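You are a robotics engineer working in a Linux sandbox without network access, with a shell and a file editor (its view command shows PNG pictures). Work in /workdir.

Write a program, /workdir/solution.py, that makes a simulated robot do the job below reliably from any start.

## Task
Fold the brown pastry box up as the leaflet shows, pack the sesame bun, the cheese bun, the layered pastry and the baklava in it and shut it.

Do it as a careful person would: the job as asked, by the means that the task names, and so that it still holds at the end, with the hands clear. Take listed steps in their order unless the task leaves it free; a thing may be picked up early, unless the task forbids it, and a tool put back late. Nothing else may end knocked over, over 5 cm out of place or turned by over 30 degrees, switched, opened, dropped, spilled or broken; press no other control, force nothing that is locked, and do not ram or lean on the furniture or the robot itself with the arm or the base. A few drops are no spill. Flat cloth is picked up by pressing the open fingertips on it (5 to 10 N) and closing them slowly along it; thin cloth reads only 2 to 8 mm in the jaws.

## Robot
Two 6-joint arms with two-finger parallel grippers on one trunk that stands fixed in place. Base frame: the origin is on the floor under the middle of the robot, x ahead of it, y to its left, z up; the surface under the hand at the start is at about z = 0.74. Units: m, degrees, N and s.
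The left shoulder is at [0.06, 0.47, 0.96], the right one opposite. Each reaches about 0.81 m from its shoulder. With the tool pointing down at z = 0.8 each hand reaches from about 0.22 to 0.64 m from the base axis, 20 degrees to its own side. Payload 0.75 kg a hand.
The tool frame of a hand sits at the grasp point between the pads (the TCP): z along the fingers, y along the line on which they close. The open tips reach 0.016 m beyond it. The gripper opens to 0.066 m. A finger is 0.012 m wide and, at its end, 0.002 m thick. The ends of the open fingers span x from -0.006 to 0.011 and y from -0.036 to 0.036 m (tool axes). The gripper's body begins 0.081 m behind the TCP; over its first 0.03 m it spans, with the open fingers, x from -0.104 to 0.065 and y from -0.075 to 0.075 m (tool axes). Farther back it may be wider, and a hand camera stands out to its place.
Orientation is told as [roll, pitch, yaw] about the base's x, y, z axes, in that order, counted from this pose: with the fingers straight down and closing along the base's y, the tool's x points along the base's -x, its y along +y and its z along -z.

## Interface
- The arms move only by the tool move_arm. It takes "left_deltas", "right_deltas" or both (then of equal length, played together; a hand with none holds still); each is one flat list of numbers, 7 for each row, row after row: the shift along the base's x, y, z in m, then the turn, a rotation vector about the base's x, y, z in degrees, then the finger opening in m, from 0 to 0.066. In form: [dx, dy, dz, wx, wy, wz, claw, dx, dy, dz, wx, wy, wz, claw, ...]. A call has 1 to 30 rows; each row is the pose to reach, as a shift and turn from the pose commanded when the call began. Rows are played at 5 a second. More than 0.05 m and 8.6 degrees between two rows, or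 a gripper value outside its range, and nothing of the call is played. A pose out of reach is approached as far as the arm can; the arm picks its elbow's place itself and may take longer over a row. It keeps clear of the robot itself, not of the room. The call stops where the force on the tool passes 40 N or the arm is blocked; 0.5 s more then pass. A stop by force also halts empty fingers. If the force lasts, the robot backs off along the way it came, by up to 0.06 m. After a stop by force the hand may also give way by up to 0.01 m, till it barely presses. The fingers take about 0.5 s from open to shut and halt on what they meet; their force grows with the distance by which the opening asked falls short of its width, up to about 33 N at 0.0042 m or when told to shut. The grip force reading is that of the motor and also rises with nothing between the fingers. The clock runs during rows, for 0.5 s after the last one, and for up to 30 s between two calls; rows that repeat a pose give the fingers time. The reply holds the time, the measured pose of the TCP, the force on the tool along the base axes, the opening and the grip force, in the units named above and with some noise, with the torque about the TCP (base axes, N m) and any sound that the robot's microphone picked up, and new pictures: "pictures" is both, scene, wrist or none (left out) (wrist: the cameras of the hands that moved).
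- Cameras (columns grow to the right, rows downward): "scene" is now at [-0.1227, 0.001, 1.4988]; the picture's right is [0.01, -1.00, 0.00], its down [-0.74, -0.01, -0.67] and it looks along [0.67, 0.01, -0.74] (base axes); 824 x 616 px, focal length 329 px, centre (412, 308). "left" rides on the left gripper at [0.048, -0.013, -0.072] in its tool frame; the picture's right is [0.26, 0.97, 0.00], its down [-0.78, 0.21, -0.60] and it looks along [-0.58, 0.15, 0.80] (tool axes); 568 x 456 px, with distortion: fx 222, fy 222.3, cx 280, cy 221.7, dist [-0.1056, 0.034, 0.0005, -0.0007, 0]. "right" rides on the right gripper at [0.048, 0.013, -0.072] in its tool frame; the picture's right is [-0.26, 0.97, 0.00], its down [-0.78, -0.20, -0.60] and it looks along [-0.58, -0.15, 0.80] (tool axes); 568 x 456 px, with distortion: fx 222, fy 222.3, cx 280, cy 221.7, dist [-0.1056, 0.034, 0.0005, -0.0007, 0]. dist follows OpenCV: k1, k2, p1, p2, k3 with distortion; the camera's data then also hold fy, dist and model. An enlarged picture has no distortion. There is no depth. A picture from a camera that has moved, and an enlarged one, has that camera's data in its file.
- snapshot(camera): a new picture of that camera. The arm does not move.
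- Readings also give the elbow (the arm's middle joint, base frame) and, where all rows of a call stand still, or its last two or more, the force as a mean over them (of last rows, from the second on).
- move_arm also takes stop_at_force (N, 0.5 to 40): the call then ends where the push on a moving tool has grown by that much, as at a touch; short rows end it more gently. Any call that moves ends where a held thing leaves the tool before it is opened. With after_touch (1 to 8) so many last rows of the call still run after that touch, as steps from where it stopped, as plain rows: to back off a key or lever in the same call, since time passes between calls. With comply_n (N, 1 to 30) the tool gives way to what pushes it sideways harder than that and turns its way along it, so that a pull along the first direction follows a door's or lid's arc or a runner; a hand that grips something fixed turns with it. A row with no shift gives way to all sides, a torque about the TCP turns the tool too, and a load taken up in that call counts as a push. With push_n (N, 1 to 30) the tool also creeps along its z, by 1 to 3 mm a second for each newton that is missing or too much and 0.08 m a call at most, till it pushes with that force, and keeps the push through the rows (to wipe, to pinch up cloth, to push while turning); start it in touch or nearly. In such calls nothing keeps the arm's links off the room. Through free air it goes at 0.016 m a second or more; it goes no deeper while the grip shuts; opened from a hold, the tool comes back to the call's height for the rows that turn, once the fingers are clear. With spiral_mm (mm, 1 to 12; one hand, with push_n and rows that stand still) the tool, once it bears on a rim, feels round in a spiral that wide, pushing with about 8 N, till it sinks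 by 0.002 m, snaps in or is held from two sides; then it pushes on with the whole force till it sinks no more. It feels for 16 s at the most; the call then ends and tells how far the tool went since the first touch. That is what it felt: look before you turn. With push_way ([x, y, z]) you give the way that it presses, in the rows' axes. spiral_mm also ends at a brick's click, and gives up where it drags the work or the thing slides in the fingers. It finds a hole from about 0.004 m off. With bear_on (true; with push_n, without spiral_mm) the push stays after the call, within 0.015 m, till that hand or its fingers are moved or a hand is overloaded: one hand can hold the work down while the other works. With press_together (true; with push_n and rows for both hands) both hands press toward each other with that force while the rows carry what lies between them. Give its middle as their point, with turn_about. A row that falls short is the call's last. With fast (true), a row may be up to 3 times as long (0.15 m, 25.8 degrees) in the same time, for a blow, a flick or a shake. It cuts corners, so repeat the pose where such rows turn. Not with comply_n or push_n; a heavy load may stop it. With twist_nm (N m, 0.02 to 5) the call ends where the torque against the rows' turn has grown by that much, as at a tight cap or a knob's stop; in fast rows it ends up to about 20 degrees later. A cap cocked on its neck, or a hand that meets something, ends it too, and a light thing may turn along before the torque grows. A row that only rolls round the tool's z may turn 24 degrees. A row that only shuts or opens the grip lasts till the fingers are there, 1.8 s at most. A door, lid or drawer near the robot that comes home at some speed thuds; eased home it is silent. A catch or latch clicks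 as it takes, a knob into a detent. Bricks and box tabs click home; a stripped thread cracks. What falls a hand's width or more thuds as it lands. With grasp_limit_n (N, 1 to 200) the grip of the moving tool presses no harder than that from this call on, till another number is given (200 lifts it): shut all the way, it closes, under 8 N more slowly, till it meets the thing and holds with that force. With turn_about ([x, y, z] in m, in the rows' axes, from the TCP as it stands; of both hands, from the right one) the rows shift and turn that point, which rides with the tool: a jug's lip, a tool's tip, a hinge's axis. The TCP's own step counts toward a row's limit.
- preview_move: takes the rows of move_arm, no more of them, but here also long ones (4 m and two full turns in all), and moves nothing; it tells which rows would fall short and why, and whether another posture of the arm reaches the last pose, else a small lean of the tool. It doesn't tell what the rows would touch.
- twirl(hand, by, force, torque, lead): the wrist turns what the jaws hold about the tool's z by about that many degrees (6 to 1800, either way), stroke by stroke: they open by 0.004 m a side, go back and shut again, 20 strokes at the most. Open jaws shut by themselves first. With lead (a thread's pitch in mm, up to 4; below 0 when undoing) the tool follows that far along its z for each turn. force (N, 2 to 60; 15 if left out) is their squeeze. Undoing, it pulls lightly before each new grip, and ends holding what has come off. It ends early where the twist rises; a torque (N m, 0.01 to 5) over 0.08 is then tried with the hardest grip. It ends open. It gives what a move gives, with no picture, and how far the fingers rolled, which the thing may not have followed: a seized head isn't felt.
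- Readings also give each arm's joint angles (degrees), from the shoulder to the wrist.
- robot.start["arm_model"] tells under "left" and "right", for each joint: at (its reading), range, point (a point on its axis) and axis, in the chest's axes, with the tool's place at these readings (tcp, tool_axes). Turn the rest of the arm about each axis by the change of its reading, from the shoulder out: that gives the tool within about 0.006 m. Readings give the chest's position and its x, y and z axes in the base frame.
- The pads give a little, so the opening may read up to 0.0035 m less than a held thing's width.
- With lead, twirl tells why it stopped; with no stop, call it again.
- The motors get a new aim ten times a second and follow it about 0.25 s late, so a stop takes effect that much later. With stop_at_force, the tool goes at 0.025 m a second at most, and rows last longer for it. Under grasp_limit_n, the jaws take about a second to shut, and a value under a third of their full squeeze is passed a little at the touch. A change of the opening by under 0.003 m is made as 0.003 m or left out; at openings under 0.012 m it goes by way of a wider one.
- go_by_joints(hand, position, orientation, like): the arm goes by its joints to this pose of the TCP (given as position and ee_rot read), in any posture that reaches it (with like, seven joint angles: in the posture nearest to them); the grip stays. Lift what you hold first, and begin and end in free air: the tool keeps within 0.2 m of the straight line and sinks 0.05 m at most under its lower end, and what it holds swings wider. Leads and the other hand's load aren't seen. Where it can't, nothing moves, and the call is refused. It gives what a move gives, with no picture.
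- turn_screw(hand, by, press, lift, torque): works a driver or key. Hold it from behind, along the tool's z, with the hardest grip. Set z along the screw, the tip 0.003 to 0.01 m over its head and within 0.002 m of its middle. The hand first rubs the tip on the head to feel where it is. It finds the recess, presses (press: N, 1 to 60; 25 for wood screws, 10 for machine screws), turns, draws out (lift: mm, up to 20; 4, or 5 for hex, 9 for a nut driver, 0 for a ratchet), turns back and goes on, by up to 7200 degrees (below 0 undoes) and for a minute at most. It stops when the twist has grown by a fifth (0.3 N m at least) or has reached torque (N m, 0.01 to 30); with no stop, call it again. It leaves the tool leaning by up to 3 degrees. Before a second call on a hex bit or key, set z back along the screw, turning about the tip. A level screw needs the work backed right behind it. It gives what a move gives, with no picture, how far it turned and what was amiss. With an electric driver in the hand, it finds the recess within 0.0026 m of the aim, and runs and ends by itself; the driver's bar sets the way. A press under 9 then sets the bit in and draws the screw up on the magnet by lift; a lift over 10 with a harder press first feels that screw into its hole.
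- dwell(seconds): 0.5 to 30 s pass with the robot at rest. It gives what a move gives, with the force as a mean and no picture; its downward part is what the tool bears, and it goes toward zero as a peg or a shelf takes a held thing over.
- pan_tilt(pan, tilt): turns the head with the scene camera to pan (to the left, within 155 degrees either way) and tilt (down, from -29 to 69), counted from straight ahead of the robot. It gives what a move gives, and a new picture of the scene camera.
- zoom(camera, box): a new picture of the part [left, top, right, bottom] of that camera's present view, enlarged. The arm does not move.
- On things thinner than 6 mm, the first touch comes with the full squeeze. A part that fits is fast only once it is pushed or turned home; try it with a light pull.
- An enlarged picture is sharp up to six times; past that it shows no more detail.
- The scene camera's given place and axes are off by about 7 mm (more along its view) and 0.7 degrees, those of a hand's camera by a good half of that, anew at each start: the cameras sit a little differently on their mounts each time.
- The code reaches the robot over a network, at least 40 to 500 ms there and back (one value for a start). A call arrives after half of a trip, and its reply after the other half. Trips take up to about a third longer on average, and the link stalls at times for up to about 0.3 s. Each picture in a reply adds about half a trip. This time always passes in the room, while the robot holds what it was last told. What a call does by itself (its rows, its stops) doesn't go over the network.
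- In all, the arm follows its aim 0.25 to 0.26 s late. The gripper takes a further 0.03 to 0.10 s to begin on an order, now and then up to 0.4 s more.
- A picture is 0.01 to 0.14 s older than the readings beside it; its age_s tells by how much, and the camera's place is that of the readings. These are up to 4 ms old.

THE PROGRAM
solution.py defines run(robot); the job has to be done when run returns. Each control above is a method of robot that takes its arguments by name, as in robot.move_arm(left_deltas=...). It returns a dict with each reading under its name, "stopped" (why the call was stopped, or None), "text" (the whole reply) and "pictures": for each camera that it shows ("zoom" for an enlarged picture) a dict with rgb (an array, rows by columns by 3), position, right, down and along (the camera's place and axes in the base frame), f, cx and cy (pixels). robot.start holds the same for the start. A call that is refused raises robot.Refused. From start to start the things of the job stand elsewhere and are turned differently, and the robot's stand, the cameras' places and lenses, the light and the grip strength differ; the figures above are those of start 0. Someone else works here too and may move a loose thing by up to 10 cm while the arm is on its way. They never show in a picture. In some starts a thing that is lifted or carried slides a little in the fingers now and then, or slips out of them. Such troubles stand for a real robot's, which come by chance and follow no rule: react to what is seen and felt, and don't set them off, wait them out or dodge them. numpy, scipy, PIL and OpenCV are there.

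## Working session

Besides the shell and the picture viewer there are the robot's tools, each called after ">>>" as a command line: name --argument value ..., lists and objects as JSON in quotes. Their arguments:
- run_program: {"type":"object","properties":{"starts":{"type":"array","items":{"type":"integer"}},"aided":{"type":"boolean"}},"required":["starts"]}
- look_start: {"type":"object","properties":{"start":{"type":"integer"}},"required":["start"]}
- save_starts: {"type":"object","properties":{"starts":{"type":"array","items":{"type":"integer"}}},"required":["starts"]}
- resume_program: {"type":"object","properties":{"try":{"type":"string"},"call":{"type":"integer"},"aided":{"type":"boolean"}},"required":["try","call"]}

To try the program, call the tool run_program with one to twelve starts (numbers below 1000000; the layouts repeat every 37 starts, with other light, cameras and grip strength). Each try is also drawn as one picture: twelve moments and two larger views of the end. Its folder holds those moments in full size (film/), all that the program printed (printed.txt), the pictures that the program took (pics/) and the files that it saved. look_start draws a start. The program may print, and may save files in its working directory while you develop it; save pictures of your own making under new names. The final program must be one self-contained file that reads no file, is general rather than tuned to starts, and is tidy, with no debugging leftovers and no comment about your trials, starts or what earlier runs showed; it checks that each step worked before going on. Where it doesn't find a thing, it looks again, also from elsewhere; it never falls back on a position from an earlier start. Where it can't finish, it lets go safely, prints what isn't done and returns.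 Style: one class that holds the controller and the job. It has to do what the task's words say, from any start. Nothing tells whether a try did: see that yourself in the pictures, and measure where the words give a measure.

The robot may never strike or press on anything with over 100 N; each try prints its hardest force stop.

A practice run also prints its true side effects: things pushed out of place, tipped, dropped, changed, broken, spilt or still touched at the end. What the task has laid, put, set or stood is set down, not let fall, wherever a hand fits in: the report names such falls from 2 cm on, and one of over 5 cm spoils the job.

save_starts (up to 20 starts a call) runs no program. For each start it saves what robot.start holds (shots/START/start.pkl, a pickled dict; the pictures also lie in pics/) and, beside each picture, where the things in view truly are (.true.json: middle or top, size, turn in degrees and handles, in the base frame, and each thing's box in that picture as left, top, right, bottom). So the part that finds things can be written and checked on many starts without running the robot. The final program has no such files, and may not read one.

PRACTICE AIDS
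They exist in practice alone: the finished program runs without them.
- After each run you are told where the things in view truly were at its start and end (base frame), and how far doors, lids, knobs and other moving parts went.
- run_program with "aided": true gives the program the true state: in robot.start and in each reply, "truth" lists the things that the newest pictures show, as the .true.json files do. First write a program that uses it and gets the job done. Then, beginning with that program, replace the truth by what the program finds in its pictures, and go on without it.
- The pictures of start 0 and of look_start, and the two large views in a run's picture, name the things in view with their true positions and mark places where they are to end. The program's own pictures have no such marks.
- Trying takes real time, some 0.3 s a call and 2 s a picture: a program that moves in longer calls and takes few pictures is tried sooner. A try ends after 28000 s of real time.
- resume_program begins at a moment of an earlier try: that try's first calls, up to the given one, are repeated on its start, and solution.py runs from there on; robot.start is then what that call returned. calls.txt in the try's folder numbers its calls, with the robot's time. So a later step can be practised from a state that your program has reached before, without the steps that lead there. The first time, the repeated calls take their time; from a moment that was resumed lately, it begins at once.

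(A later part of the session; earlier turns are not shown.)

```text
truly, at the end (base frame, m): brown pastry box middle [0.346, 0.011, 0.742], turned -29.0 degrees; sesame bun middle [0.369, -0.236, 0.759], turned -122.0 degrees; brown pastry box inside top [0.347, 0.013, 0.743], turned -29.0 degrees; cheese bun middle [0.414, -0.361, 0.759], turned -122.0 degrees; layered pastry middle [0.325, -0.306, 0.757], turned -122.0 degrees; baklava middle [0.457, -0.291, 0.756], turned -122.0 degrees; pastry pan middle [0.391, -0.299, 0.744], turned -122.0 degrees; brown pastry box left lid wing middle [0.37, 0.266, 0.742], turned to 0.0 degrees (shut 90.0, open 0.0); brown pastry box lid flap middle [0.51, 0.308, 0.742], turned to 0.0 degrees (shut 90.0, open 0.0); brown pastry box lid middle [0.458, 0.213, 0.741], turned to 0.0 degrees (shut 90.0, open 0.0); brown pastry box left back ear middle [0.304, 0.169, 0.742], turned to 0.0 degrees (shut 90.0, open 0.0); brown pastry box right front ear middle [0.387, -0.146, 0.742], turned to 0.0 degrees (shut 90.0, open 0.0); brown pastry box inner wall middle [0.26, -0.144, 0.742], turned to 0.0 degrees (shut 90.0, open 0.0); brown pastry box wall top middle [0.274, -0.118, 0.742], turned to 0.0 degrees (shut 90.0, open 0.0); red napkin middle [0.629, 0.625, 0.761], its own corners [[0.613, 0.625, 0.751], [0.718, 0.63, 0.741], [0.581, 0.562, 0.752], [0.524, 0.611, 0.741]], 18% lying open; brown pastry box back wall middle [0.403, 0.115, 0.742], turned to 0.0 degrees (shut 90.0, open 0.0)
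truly, parts that move: brown pastry box front wall turns from 90 (shut) to 0 (open) degrees: -0 at the start, -0 to -0 on the way, -0 at the end; brown pastry box wall top turns from 90 (shut) to 0 (open) degrees: -0 at the start, -0 to -0 on the way, 0 at the end; brown pastry box left front ear turns from 90 (shut) to 0 (open) degrees: -0 at the start, -0 to -0 on the way, 0 at the end; brown pastry box left side turns from 90 (shut) to 0 (open) degrees: -0 at the start, -0 to -0 on the way, 0 at the end; brown pastry box inner wall turns from 90 (shut) to 0 (open) degrees: 0 at the start, 0 to 0 on the way, 0 at the end; brown pastry box right front ear turns from 90 (shut) to 0 (open) degrees: -0 at the start, -0 to -0 on the way, 0 at the end; brown pastry box right side turns from 90 (shut) to 0 (open) degrees: -0 at the start, -0 to -0 on the way, 0 at the end; brown pastry box back wall turns from 90 (shut) to 0 (open) degrees: -0 at the start, -0 to -0 on the way, 0 at the end

start 18: the program ran to its end; ended at 125 s after 41 calls; force stops 0; side effects: none; picture: runs/070_start18/film.png
truly, at the start (base frame, m): brown pastry box middle [0.267, 0.122, 0.741], turned -8.0 degrees; sesame bun middle [0.444, -0.15, 0.759], turned -117.0 degrees; brown pastry box inside top [0.267, 0.124, 0.743], turned -8.0 degrees; cheese bun middle [0.499, -0.27, 0.759], turned -117.0 degrees; layered pastry middle [0.407, -0.224, 0.757], turned -117.0 degrees; baklava middle [0.536, -0.197, 0.756], turned -117.0 degrees; brown pastry box right side middle [0.379, 0.106, 0.741], turned to -0.0 degrees (shut 90.0, open 0.0); brown pastry box right front ear middle [0.362, -0.011, 0.741], turned to -0.0 degrees (shut 90.0, open 0.0); brown pastry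 box right back ear middle [0.396, 0.222, 0.741], turned to 0.0 degrees (shut 90.0, open 0.0); brown pastry box front wall middle [0.25, 0.005, 0.741], turned to -0.0 degrees (shut 90.0, open 0.0); brown pastry box back wall middle [0.284, 0.239, 0.741], turned to -0.0 degrees (shut 90.0, open 0.0); brown pastry box inner wall middle [0.241, -0.054, 0.741], turned to -0.0 degrees (shut 90.0, open 0.0); brown pastry box wall top middle [0.245, -0.025, 0.741], turned to -0.0 degrees (shut 90.0, open 0.0); pastry pan middle [0.472, -0.21, 0.744], turned -117.0 degrees; brown pastry box left side middle [0.155, 0.138, 0.741], turned to -0.0 degrees (shut 90.0, open 0.0); brown pastry box left back ear middle [0.172, 0.255, 0.741], turned to 0.0 degrees (shut 90.0, open 0.0)
truly, at the end (base frame, m): brown pastry box middle [0.267, 0.123, 0.742], turned -8.0 degrees; sesame bun middle [0.444, -0.15, 0.759], turned -117.0 degrees; brown pastry box inside top [0.268, 0.125, 0.743], turned -8.0 degrees; cheese bun middle [0.499, -0.27, 0.759], turned -117.0 degrees; layered pastry middle [0.407, -0.224, 0.757], turned -117.0 degrees; baklava middle [0.536, -0.197, 0.756], turned -117.0 degrees; brown pastry box lid flap middle [0.315, 0.459, 0.742], turned to 0.1 degrees (shut 90.0, open 0.0); brown pastry box lid middle [0.3, 0.352, 0.741], turned to 0.0 degrees (shut 90.0, open 0.0); brown pastry box right lid wing middle [0.402, 0.341, 0.742], turned to 0.1 degrees (shut 90.0, open 0.0); brown pastry box left lid wing middle [0.198, 0.37, 0.742], turned to 0.1 degrees (shut 90.0, open 0.0); brown pastry box back wall middle [0.284, 0.24, 0.742], turned to 0.0 degrees (shut 90.0, open 0.0); brown pastry box right back ear middle [0.396, 0.224, 0.742], turned to 0.0 degrees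 (shut 90.0, open 0.0); brown pastry box left back ear middle [0.172, 0.255, 0.742], turned to 0.0 degrees (shut 90.0, open 0.0); pastry pan middle [0.472, -0.21, 0.744], turned -117.0 degrees; brown pastry box right side middle [0.38, 0.107, 0.742], turned to 0.0 degrees (shut 90.0, open 0.0); brown pastry box left side middle [0.155, 0.139, 0.742], turned to 0.0 degrees (shut 90.0, open 0.0)
truly, parts that move: brown pastry box right side turns from 90 (shut) to 0 (open) degrees: -0 at the start, -0 to -0 on the way, 0 at the end; brown pastry box right front ear turns from 90 (shut) to 0 (open) degrees: -0 at the start, -0 to 0.1 on the way, 0.1 at the end; brown pastry box right back ear turns from 90 (shut) to 0 (open) degrees: 0 at the start, 0 to 0 on the way, 0 at the end; brown pastry box front wall turns from 90 (shut) to 0 (open) degrees: -0 at the start, -0.1 to -0 on the way, -0.1 at the end; brown pastry box back wall turns from 90 (shut) to 0 (open) degrees: -0 at the start, -0 to -0 on the way, 0 at the end; brown pastry box inner wall turns from 90 (shut) to 0 (open) degrees: -0 at the start, -0 to 0.1 on the way, 0.1 at the end; brown pastry box wall top turns from 90 (shut) to 0 (open) degrees: -0 at the start, -0 to 0.1 on the way, 0.1 at the end; brown pastry box left side turns from 90 (shut) to 0 (open) degrees: -0 at the start, -0 to -0 on the way, 0 at the end
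```

```bash
cd /workdir; ls; ls runs | tail -20; wc -l src/*.py ex/*.py | tail -50
```

```text
an1.py
an2.py
cam.py
err007.pkl
ex
hm.py
lg.sh
lg2.sh
lib0.py
lib1.py
m.png
mk.py
mk.sh
mk2.py
mont.py
pics
runs
shots
solution.py
src
st1.py
start0
summ.py
t1.py
t10.py
t11.py
t12.py
t13.py
t14.py
t15.py
t2.py
t3.py
t4.py
t5.py
t6.py
t7.py
t8.py
t9.py
vis.py
060_start7
061_start7
062_start7
063_start7
064_start7
065_start7
066_start7
067_start7
068_start7
069_start7
070_start1
070_start12
070_start13
070_start14
070_start16
070_start17
070_start18
070_start3
070_start4
070_start6
  378 src/a_math.py
  359 src/b_ctrl.py
  283 src/c_job.py
   77 src/dev.py
   14 ex/a1.py
   33 ex/a10.py
   34 ex/a11.py
   18 ex/a2.py
   19 ex/a3.py
   27 ex/a4.py
   20 ex/a5.py
   16 ex/a6.py
   23 ex/a7.py
   28 ex/a8.py
   24 ex/a9.py
   16 ex/b1.py
   10 ex/c1.py
   14 ex/c10.py
   23 ex/c11.py
    3 ex/c12.py
   13 ex/c13.py
    7 ex/c14.py
    9 ex/c2.py
    8 ex/c3.py
   13 ex/c4.py
   13 ex/c5.py
   11 ex/c6.py
    3 ex/c7.py
    5 ex/c8.py
    2 ex/c9.py
    5 ex/d1.py
   24 ex/d10.py
   30 ex/d11.py
   21 ex/d12.py
   32 ex/d13.py
    7 ex/d2.py
    9 ex/d3.py
    5 ex/d4.py
   13 ex/d5.py
    4 ex/d6.py
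   16 ex/d7.py
   14 ex/d8.py
   28 ex/d9.py
   22 ex/e1.py
 1733 total
```

```bash
cd /workdir; cat src/a_math.py
```

```text
"""Folds the pastry box as its leaflet shows, packs the four pastries and shuts the lid.

The hands and cameras are first calibrated on the flat blank. After that a hinged model of the box is
fitted to the pictures after every step, and all motions are laid out in the box's frame: origin in the
middle of its floor, Y toward the lid, X toward the far side wall. Units are m, N and degrees; only
joint angles are in radians.
"""
import re
from types import SimpleNamespace

import cv2
import numpy as np
from scipy.optimize import least_squares
from scipy.spatial.transform import Rotation

LEFT, RIGHT, SCENE = "left", "right", "scene"
MIRROR, OTHER = {LEFT: -1, RIGHT: 1}, {LEFT: RIGHT, RIGHT: LEFT}
X, Y, Z = np.eye(3)
NONE = np.zeros(3)
TABLE = 0.74
PLATFORM_X, PLATFORM_Z = 0.18, 0.833      # front edge and top of the plate that carries the arms


# ---------------------------------------------------------------- geometry

def vec(*values):
    return np.array(values, float)


def unit(v):
    return np.asarray(v, float) / np.linalg.norm(v)


def cos_sin(degrees):
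    return np.cos(np.radians(degrees)), np.sin(np.radians(degrees))


def turn(rotvec):
    return Rotation.from_rotvec(rotvec, degrees=True).as_matrix()


def turn_between(to, start):
    return Rotation.from_matrix(to @ start.T).as_rotvec(degrees=True)


def about_y(a):
    return np.array([[np.cos(a), 0, np.sin(a)], [0, 1, 0], [-np.sin(a), 0, np.cos(a)]])


def about_z(a):
    return np.array([[np.cos(a), -np.sin(a), 0], [np.sin(a), np.cos(a), 0], [0, 0, 1]])


def tool_axes(along, closing):
    """Tool orientation with the fingers along one direction and closing as nearly as can be along another."""
    z = unit(along)
    y = unit(closing - z * (closing @ z))
    return np.column_stack([np.cross(y, z), y, z])


def rigid(R, p):
    T = np.eye(4)
    T[:3, :3], T[:3, 3] = R, p
    return T


def nudge(six):
    """Rigid motion given as a shift and a rotation vector."""
    return rigid(turn(six[3:]), six[:3])


def flat_pose(x, y, yaw):
    return rigid(turn(yaw * Z), vec(x, y, TABLE))


def apply(T, points):
    return points @ T[:3, :3].T + T[:3, 3]


# ---------------------------------------------------------------- arm model

TOOL_DOWN = np.diag([-1.0, 1.0, -1.0])
UPPER_ARM, FOREARM, WRIST_TO_TCP = vec(0.06, 0, 0.3), 0.3, 0.1997
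JOINT_RANGE = np.radians([[-175, 175], [-104, 70], [2, 178], [-175, 175], [-105, 126], [-175, 175]])
JOINT_FRICTION = np.radians([0.25, 0.6, 0.46, 0.14, 0.14, 0.33])    # lag behind the command
FRICTION_PER_SAG = vec(0, 0.18, 0, 0, 0, 0)                         # further lag under load
JOINT_SAG = np.radians([0, 2.95, 1.75, 5.5, 4.5, 0])                # per metre of the hand's lever
JOINT_STIFFNESS = vec(70, 250, 200, 60, 90, 10)                     # N m per radian
TIP_X, TIP_Z, TIP_HALF_WIDTH, TIP_THICKNESS = 0.003, 0.015, 0.005, 0.002
FULL_GAP = 0.066


def shoulder(hand):
    return vec(0.06, -0.47 * MIRROR[hand], 0.96)


def forward(hand, q):
    """TCP position and orientation at the given joint angles."""
    m = MIRROR[hand]
    waist = about_z(m * q[0])
    forearm = waist @ about_y(q[1] + q[2])
    R = forearm @ about_z(m * q[3]) @ about_y(q[4]) @ about_z(m * q[5])
    return shoulder(hand) + waist @ about_y(q[1]) @ UPPER_ARM + forearm[:, 2] * FOREARM + R[:, 2] * WRIST_TO_TCP, R


def inverse(hand, p, R, near=None):
    """Joint angles for a TCP pose, with the wrist as near as can be to a given posture; None if out of reach."""
    m = MIRROR[hand]
    wrist = p - R[:, 2] * WRIST_TO_TCP - shoulder(hand)
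    upper, kink = np.linalg.norm(UPPER_ARM), np.arctan2(UPPER_ARM[0], UPPER_ARM[2])
    if np.linalg.norm(wrist) > upper + FOREARM:
        return None
    waist = np.arctan2(wrist[1], wrist[0])
    elbow = np.arccos((wrist @ wrist - upper ** 2 - FOREARM ** 2) / (2 * upper * FOREARM))
    pitch = np.arctan2(np.hypot(*wrist[:2]), wrist[2])
    pitch -= np.arctan2(FOREARM * np.sin(elbow), upper + FOREARM * np.cos(elbow))
    M = (about_z(waist) @ about_y(pitch + elbow)).T @ R
    q = vec(m * waist, pitch - kink, elbow + kink, m * np.arctan2(M[1, 2], M[0, 2]),
            np.arccos(np.clip(M[2, 2], -1, 1)), m * np.arctan2(M[2, 1], -M[2, 0]))
    if near is None:
        return q
    flipped = q + [0, 0, 0, np.pi, -2 * q[4], np.pi]
    options = [near + (c - near + np.pi) % (2 * np.pi) - np.pi for c in (q, flipped)]
    return min(options, key=lambda c: np.abs(c - near).sum())


def jacobian(hand, q, point):
    """Velocity of a point of the tool for each joint."""
    m = MIRROR[hand]
    waist = about_z(m * q[0])
    forearm = waist @ about_y(q[1] + q[2])
    p, R = forward(hand, q)
    base, wrist = shoulder(hand), p - R[:, 2] * WRIST_TO_TCP
    axes = [m * Z, waist[:, 1], waist[:, 1], m * forearm[:, 2], (forearm @ about_z(m * q[3]))[:, 1], m * R[:, 2]]
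    pivots = [base, base, wrist - forearm[:, 2] * FOREARM, wrist, wrist, wrist]
    return np.cross(axes, p + R @ point - np.array(pivots)).T


def sag(hand, q):
    return -JOINT_SAG * jacobian(hand, q, vec(-0.01, 0, -0.12))[2]


# ---------------------------------------------------------------- box model

CARD = 0.003
SIDE_X, END_Y, EAR_Y, WALL = 0.0865, 0.0915, 0.0884, 0.053
LID_X, LID_START, LID_END = 0.083, 0.1445, 0.319
(FLOOR, FRONT, TOP, INNER, BACK, LID, FLAP), PANEL_COUNT = range(7), 15
SIDE, WING = {1: 7, -1: 8}, {1: 9, -1: 10}
EAR = {(1, -1): 11, (1, 1): 12, (-1, -1): 13, (-1, 1): 14}


def blank_panels():
    """For each panel: its parent, a point on its crease, the way it extends from there and its outline."""
    def mirrored(half):
        return half + [(-x, y) for x, y in half[::-1]]

    panels = {
        FLOOR: (None, (0, 0), (0, 0), mirrored([(SIDE_X, -END_Y), (SIDE_X, END_Y)])),
        FRONT: (FLOOR, (0, -END_Y), (0, -1), mirrored([(0.088, -END_Y), (0.088, -0.1445)])),
        TOP: (FRONT, (0, -0.1445), (0, -1), mirrored([(0.0845, -0.1445), (0.0845, -0.152)])),
        INNER: (TOP, (0, -0.152), (0, -1), mirrored([(0.0845, -0.152), (0.0815, -0.2035), (0.065, -0.2035),
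                                                    (0.0635, -0.2065), (0.0325, -0.2065), (0.031, -0.2035)])),
        BACK: (FLOOR, (0, END_Y), (0, 1), mirrored([(0.087, END_Y), (0.087, LID_START)])),
        LID: (BACK, (0, LID_START), (0, 1), mirrored([(LID_X, LID_START), (LID_X, LID_END)])),
        FLAP: (LID, (0, LID_END), (0, 1), mirrored([(0.0785, LID_END), (0.0665, 0.365)]))}
    side = [(SIDE_X, -EAR_Y), (0.14, -EAR_Y), (0.14, EAR_Y), (SIDE_X, EAR_Y)]
    wing = [(LID_X, 0.1513), (0.091, 0.153), (0.101, 0.16), (0.111, 0.17), (0.12, 0.184), (0.129, 0.201),
            (0.129, 0.2955), (LID_X, 0.313)]
    ear = [(0.0905, EAR_Y), (0.1385, EAR_Y), (0.1385, 0.129), (0.1295, 0.149), (0.0905, 0.149)]
    for e in (1, -1):
        panels[SIDE[e]] = (FLOOR, (e * SIDE_X, 0), (e, 0), [(e * x, y) for x, y in side])
        panels[WING[e]] = (LID, (e * LID_X, 0), (e, 0), [(e * x, y) for x, y in wing])
        for f in (1, -1):
            panels[EAR[e, f]] = (SIDE[e], (0, f * EAR_Y), (0, f), [(e * x, f * y) for x, y in ear])
    return [panels[i] for i in range(PANEL_COUNT)]


PANELS = blank_panels()
SLOTS = [[(e * x, y) for x, y in ((0.03, -0.0872), (0.0665, -0.0872), (0.0665, -0.0832), (0.03, -0.0832))]
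         for e in (1, -1)]
OUTLINES = [(i, panel[3]) for i, panel in enumerate(PANELS)] + [(-1, slot) for slot in SLOTS]
MAP_CORNER, MAP_SCALE = vec(-0.175, -0.25), 2000


def panel_map():
    labels = np.full((1300, 700), -1, np.int16)
    for i, outline in OUTLINES:
        corners = np.round((np.array(outline) - MAP_CORNER) * MAP_SCALE * 16 - 8).astype(np.int32)
        cv2.fillPoly(labels, [corners], i, shift=4)
    return labels


PANEL_MAP = panel_map()


def panel_at(xy):
    """The panel at points of the flat blank, -1 beside it."""
    cell = ((xy - MAP_CORNER) * MAP_SCALE).astype(int)
    return PANEL_MAP[np.clip(cell[..., 1], 0, 1299), np.clip(cell[..., 0], 0, 699)]


def edge_samples():
    """Points along all cuts and creases of the blank."""
    rows = []
    for i, outline in OUTLINES:
        i, outline = max(i, FLOOR), np.array(outline)
        for a, b in zip(outline, np.roll(outline, -1, 0)):
            count, along = int(np.linalg.norm(b - a) / 0.005), unit(b - a)
            for share in (np.arange(count) + 0.5) / max(count, 1):
                p, out = a + (b - a) * share, vec(along[1], -along[0])
                out = out if panel_at(p - out * 0.001) == i else -out
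                beyond = panel_at(p + out * 0.0007)
                if beyond < 0 or beyond == PANELS[i][0]:
                    rows.append((*p, *along, *out, i, beyond >= 0))
    rows = np.array(rows)
    return SimpleNamespace(at=rows[:, :2], along=rows[:, 2:4], out=rows[:, 4:6], panel=rows[:, 6].astype(int),
                           crease=rows[:, 7] > 0)


EDGES = edge_samples()


def panel_poses(pose, folds):
    """For each panel the motion that takes its place in the flat blank (mid-card) to its present one."""
    poses = [pose @ rigid(np.eye(3), Z * CARD / 2)]
    for (parent, crease, way, _), angle in zip(PANELS[1:], folds[1:]):
        crease, way, (c, s) = vec(*crease, 0), vec(*way, 0), cos_sin(angle)
        R = np.eye(3) + (c - 1) * (np.outer(way, way) + np.outer(Z, Z)) + s * (np.outer(Z, way) - np.outer(way, Z))
        poses.append(poses[parent] @ rigid(R, crease - R @ crease))
    return np.array(poses)


# ---------------------------------------------------------------- pictures

def make_view(picture):
    """A picture with its camera as the robot tells it, made ready for finding edges."""
    u, _, v = np.linalg.svd(np.array([picture["right"], picture["down"], picture["along"]], float).T)
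    told = rigid(u @ v, picture["position"])
    rgb = np.ascontiguousarray(picture["rgb"][..., :3])
    red, blue = rgb[..., 0].astype(int), rgb[..., 2].astype(int)
    robot = ((red < 50) | ((red - blue < 18) & (red < 130))).astype(np.uint8)
    robot = cv2.dilate(cv2.morphologyEx(robot, cv2.MORPH_OPEN, np.ones((7, 7), np.uint8)), np.ones((9, 9), np.uint8))
    lens = picture.get("dist")
    return SimpleNamespace(
        told=told, pose=told, rgb=rgb, hidden=robot.astype(np.float32),
        focal=vec(picture["f"], picture.get("fy") or picture["f"]), centre=vec(picture["cx"], picture["cy"]) - 0.5,
        lens=np.zeros(5) if lens is None else np.array(lens, float),
        log=np.log(cv2.GaussianBlur(rgb.astype(np.float32), (0, 0), 0.8) + 12))


def project(view, points):
    d = (points - view.pose[:3, 3]) @ view.pose[:3, :3]
    depth = np.maximum(d[..., 2], 1e-3)
    x, y = d[..., 0] / depth, d[..., 1] / depth
    r = np.minimum(x * x + y * y, 4.0)
    k1, k2, p1, p2, k3 = view.lens
    radial = 1 + r * (k1 + r * (k2 + r * k3))
    bent = [x * radial + 2 * p1 * x * y + p2 * (r + 2 * x * x), y * radial + p1 * (r + 2 * y * y) + 2 * p2 * x * y]
    return np.stack(bent, -1) * view.focal + view.centre


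def sample(image, pixels, outside=0):
    pixels = pixels.astype(np.float32)
    return cv2.remap(image, pixels[..., 0], pixels[..., 1], cv2.INTER_LINEAR,
                     borderMode=cv2.BORDER_CONSTANT, borderValue=outside)


def edge_points(view, poses):
    """Both corners of each card edge as the view shows them, and the edge's direction."""
    T = poses[EDGES.panel]
    at, along, out = (np.einsum("nij,nj->ni", T[:, :3, :2], a) for a in (EDGES.at, EDGES.along, EDGES.out))
    at = at + T[:, :3, 3]
    to_eye = view.pose[:3, 3] - at
    face = T[:, :3, 2] * np.sign((T[:, :3, 2] * to_eye).sum(1))[:, None] * CARD / 2
    return at + face, np.where(((out * to_eye).sum(1) > 0)[:, None], at - face, at + face), along


def in_sight(view, poses, points):
    """Which edge points lie before the camera with no other panel in between."""
    eye = view.pose[:3, 3]
    seen = (points - eye) @ view.pose[:3, 2] > 0.02
    for i, T in enumerate(poses):
        a, b = (points - T[:3, 3]) @ T[:3, :3], (eye - T[:3, 3]) @ T[:3, :3]
        share = a[:, 2] / (a[:, 2] - b[2] + 1e-12)
        crossing = a[:, :2] + (b[:2] - a[:, :2]) * np.clip(share, 0, 1)[:, None]
        seen &= ~((EDGES.panel != i) & (share > 0) & (share < 1) & (np.abs(a[:, 2]) > 0.002) & (panel_at(crossing) == i))
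    return seen


def edge_contrast(view, pose, folds, reach):
    """Contrast of the picture at each pixel offset across each visible edge point of the model."""
    poses = panel_poses(pose, folds)
    near, far, along = edge_points(view, poses)
    a, b = project(view, near), project(view, far)
    use = in_sight(view, poses, near) & (~EDGES.crease | (np.abs(folds[EDGES.panel]) > 25))
    index = np.flatnonzero(use & (sample(view.hidden, a[None], 1)[0] < 0.01))
    a, b = a[index], b[index]
    if not len(index):
        return index, a, a, np.zeros((0, 2 * reach + 1))
    tangent = project(view, near[index] + along[index] * 0.002) - a
    length = np.linalg.norm(tangent, axis=1, keepdims=True) + 1e-9
    normal = tangent[:, ::-1] * (1, -1) / length
    tangent *= np.minimum(1, 4 / length)
    contrast = 0
    for corner in (a, b):
        pixels = corner[:, None] + normal[:, None] * np.arange(-reach - 1, reach + 2.0)[:, None]
        strip = np.mean([sample(view.log, pixels + tangent[:, None] * k) for k in (-1, -0.5, 0, 0.5, 1)], 0)
        step = strip[:, 2:] - strip[:, :-2]
        grey = step.mean(2)
        strength = np.sqrt(grey ** 2 + 4 * ((step - grey[..., None]) ** 2).sum(2))
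        contrast = contrast + np.where(sample(view.hidden, pixels, 1)[:, 1:-1] > 0.01, 0, strength) / 2
    return index, a, normal, contrast


def fit_box(views, pose, folds, spread, free=(), fold_spread=20, reaches=(12, 8, 5, 3, 3)):
    """Draws the model onto the edges in the pictures by moving the box and turning the creases in free."""
    free = list(free)
    prior = np.r_[spread, [fold_spread] * len(free)] ** -2.0
    x, information = np.zeros(len(prior)), np.diag(prior)
    hit, panel = np.zeros(0), np.zeros(0, int)

    def state(x):
        turned = folds.copy()
        turned[free] += x[6:]
        return rigid(turn(x[3:6]) @ pose[:3, :3], pose[:3, 3] + x[:3]), turned

    steps = np.r_[[1e-4] * 3, [0.02] * 3, [0.1] * len(free)]
    for reach in reaches:
        varied = [panel_poses(*state(x + step)) for step in np.diag(steps)]
        offsets, found = np.arange(-reach, reach + 1.0), []
        for view in views:
            index, a, normal, contrast = edge_contrast(view, *state(x), reach)
            merit = np.minimum(contrast, 0.3) * np.exp(-0.6 * (offsets / reach) ** 2) + contrast * 1e-3
            best = np.clip(merit.argmax(1), 1, 2 * reach - 1)
            before, peak, after = (contrast[np.arange(len(index)), best + k] for k in (-1, 0, 1))
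            miss = offsets[best] + np.clip((before - after) / np.minimum(before - 2 * peak + after, -1e-6) / 2, -0.5, 0.5)
            slopes = [((project(view, edge_points(view, p)[0][index]) - a) * normal).sum(1) for p in varied]
            found.append((np.array(slopes).T / steps, miss, np.clip((peak - 0.025) / 0.08, 0, 1), EDGES.panel[index]))
        J, miss, trust, panel = (np.concatenate(column) for column in zip(*found))
        change = np.zeros(len(x))
        for slack in (reach, reach / 2, reach / 3, reach / 3):
            weight = 0.25 * trust / (1 + ((miss - J @ change) / max(slack, 1)) ** 2) ** 2
            information = J.T @ (J * weight[:, None]) + np.diag(prior)
            change = np.linalg.solve(information, J.T @ (weight * miss) - prior * x)
        x = x + change
        hit = trust * (np.abs(miss - J @ change) < 1.5)
    fitted_pose, fitted_folds = state(x)
    return SimpleNamespace(pose=fitted_pose, folds=fitted_folds, covariance=np.linalg.inv(information),
                           hits=hit.sum(), quality=hit.sum() / max(len(hit), 20),
                           panel_hits=np.bincount(panel, hit, PANEL_COUNT),
                           panel_points=np.bincount(panel, minlength=PANEL_COUNT))


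def top_view(view, image, xs, ys, height=0.0):
    """The image as seen from straight above, rows along x and columns along y."""
    x, y = np.meshgrid(xs, ys, indexing="ij")
    return sample(image, project(view, np.stack([x, y, np.full(x.shape, TABLE + height)], -1)))


def blank_candidates(view):
    """Places and turns at which the flat blank's shape best covers what is yellower than the table."""
    cell = 0.004
    xs, ys = np.arange(-0.2, 1.2, cell), np.arange(-0.8, 1.0, cell)
    red, green, blue = np.moveaxis(top_view(view, cv2.blur(view.rgb, (3, 3)), xs, ys).astype(np.float32) + 1, -1, 0)
    unseen = (top_view(view, 1 - view.hidden, xs, ys) < 0.5) | (xs < PLATFORM_X + 0.05)[:, None]
    warm = ~unseen & (blue < 0.8 * red)
    hue = (green - blue) / np.maximum(red - blue, 1)
    yellow = np.where(warm, np.clip((hue - np.median(hue[warm])) / 0.15, -0.5, 1), np.where(unseen, 0.1, -0.5))
    u, v = np.meshgrid(*[np.arange(-100, 101) * cell] * 2, indexing="ij")
    found = []
    for yaw in range(-90, 91, 3):
        inside = (panel_at(np.stack([u, v], -1) @ turn(yaw * Z)[:2, :2]) >= 0).astype(np.float32)
        rim = cv2.dilate(inside, np.ones((13, 13), np.uint8)) - inside
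        score = cv2.matchTemplate(yellow.astype(np.float32), inside - rim, cv2.TM_CCORR)
        i, j = np.unravel_index(score.argmax(), score.shape)
        found.append((score[i, j], xs[i + 100], ys[j + 100], yaw))
    return [flat_pose(*place) for _, *place in sorted(found, reverse=True)[:4]]
```

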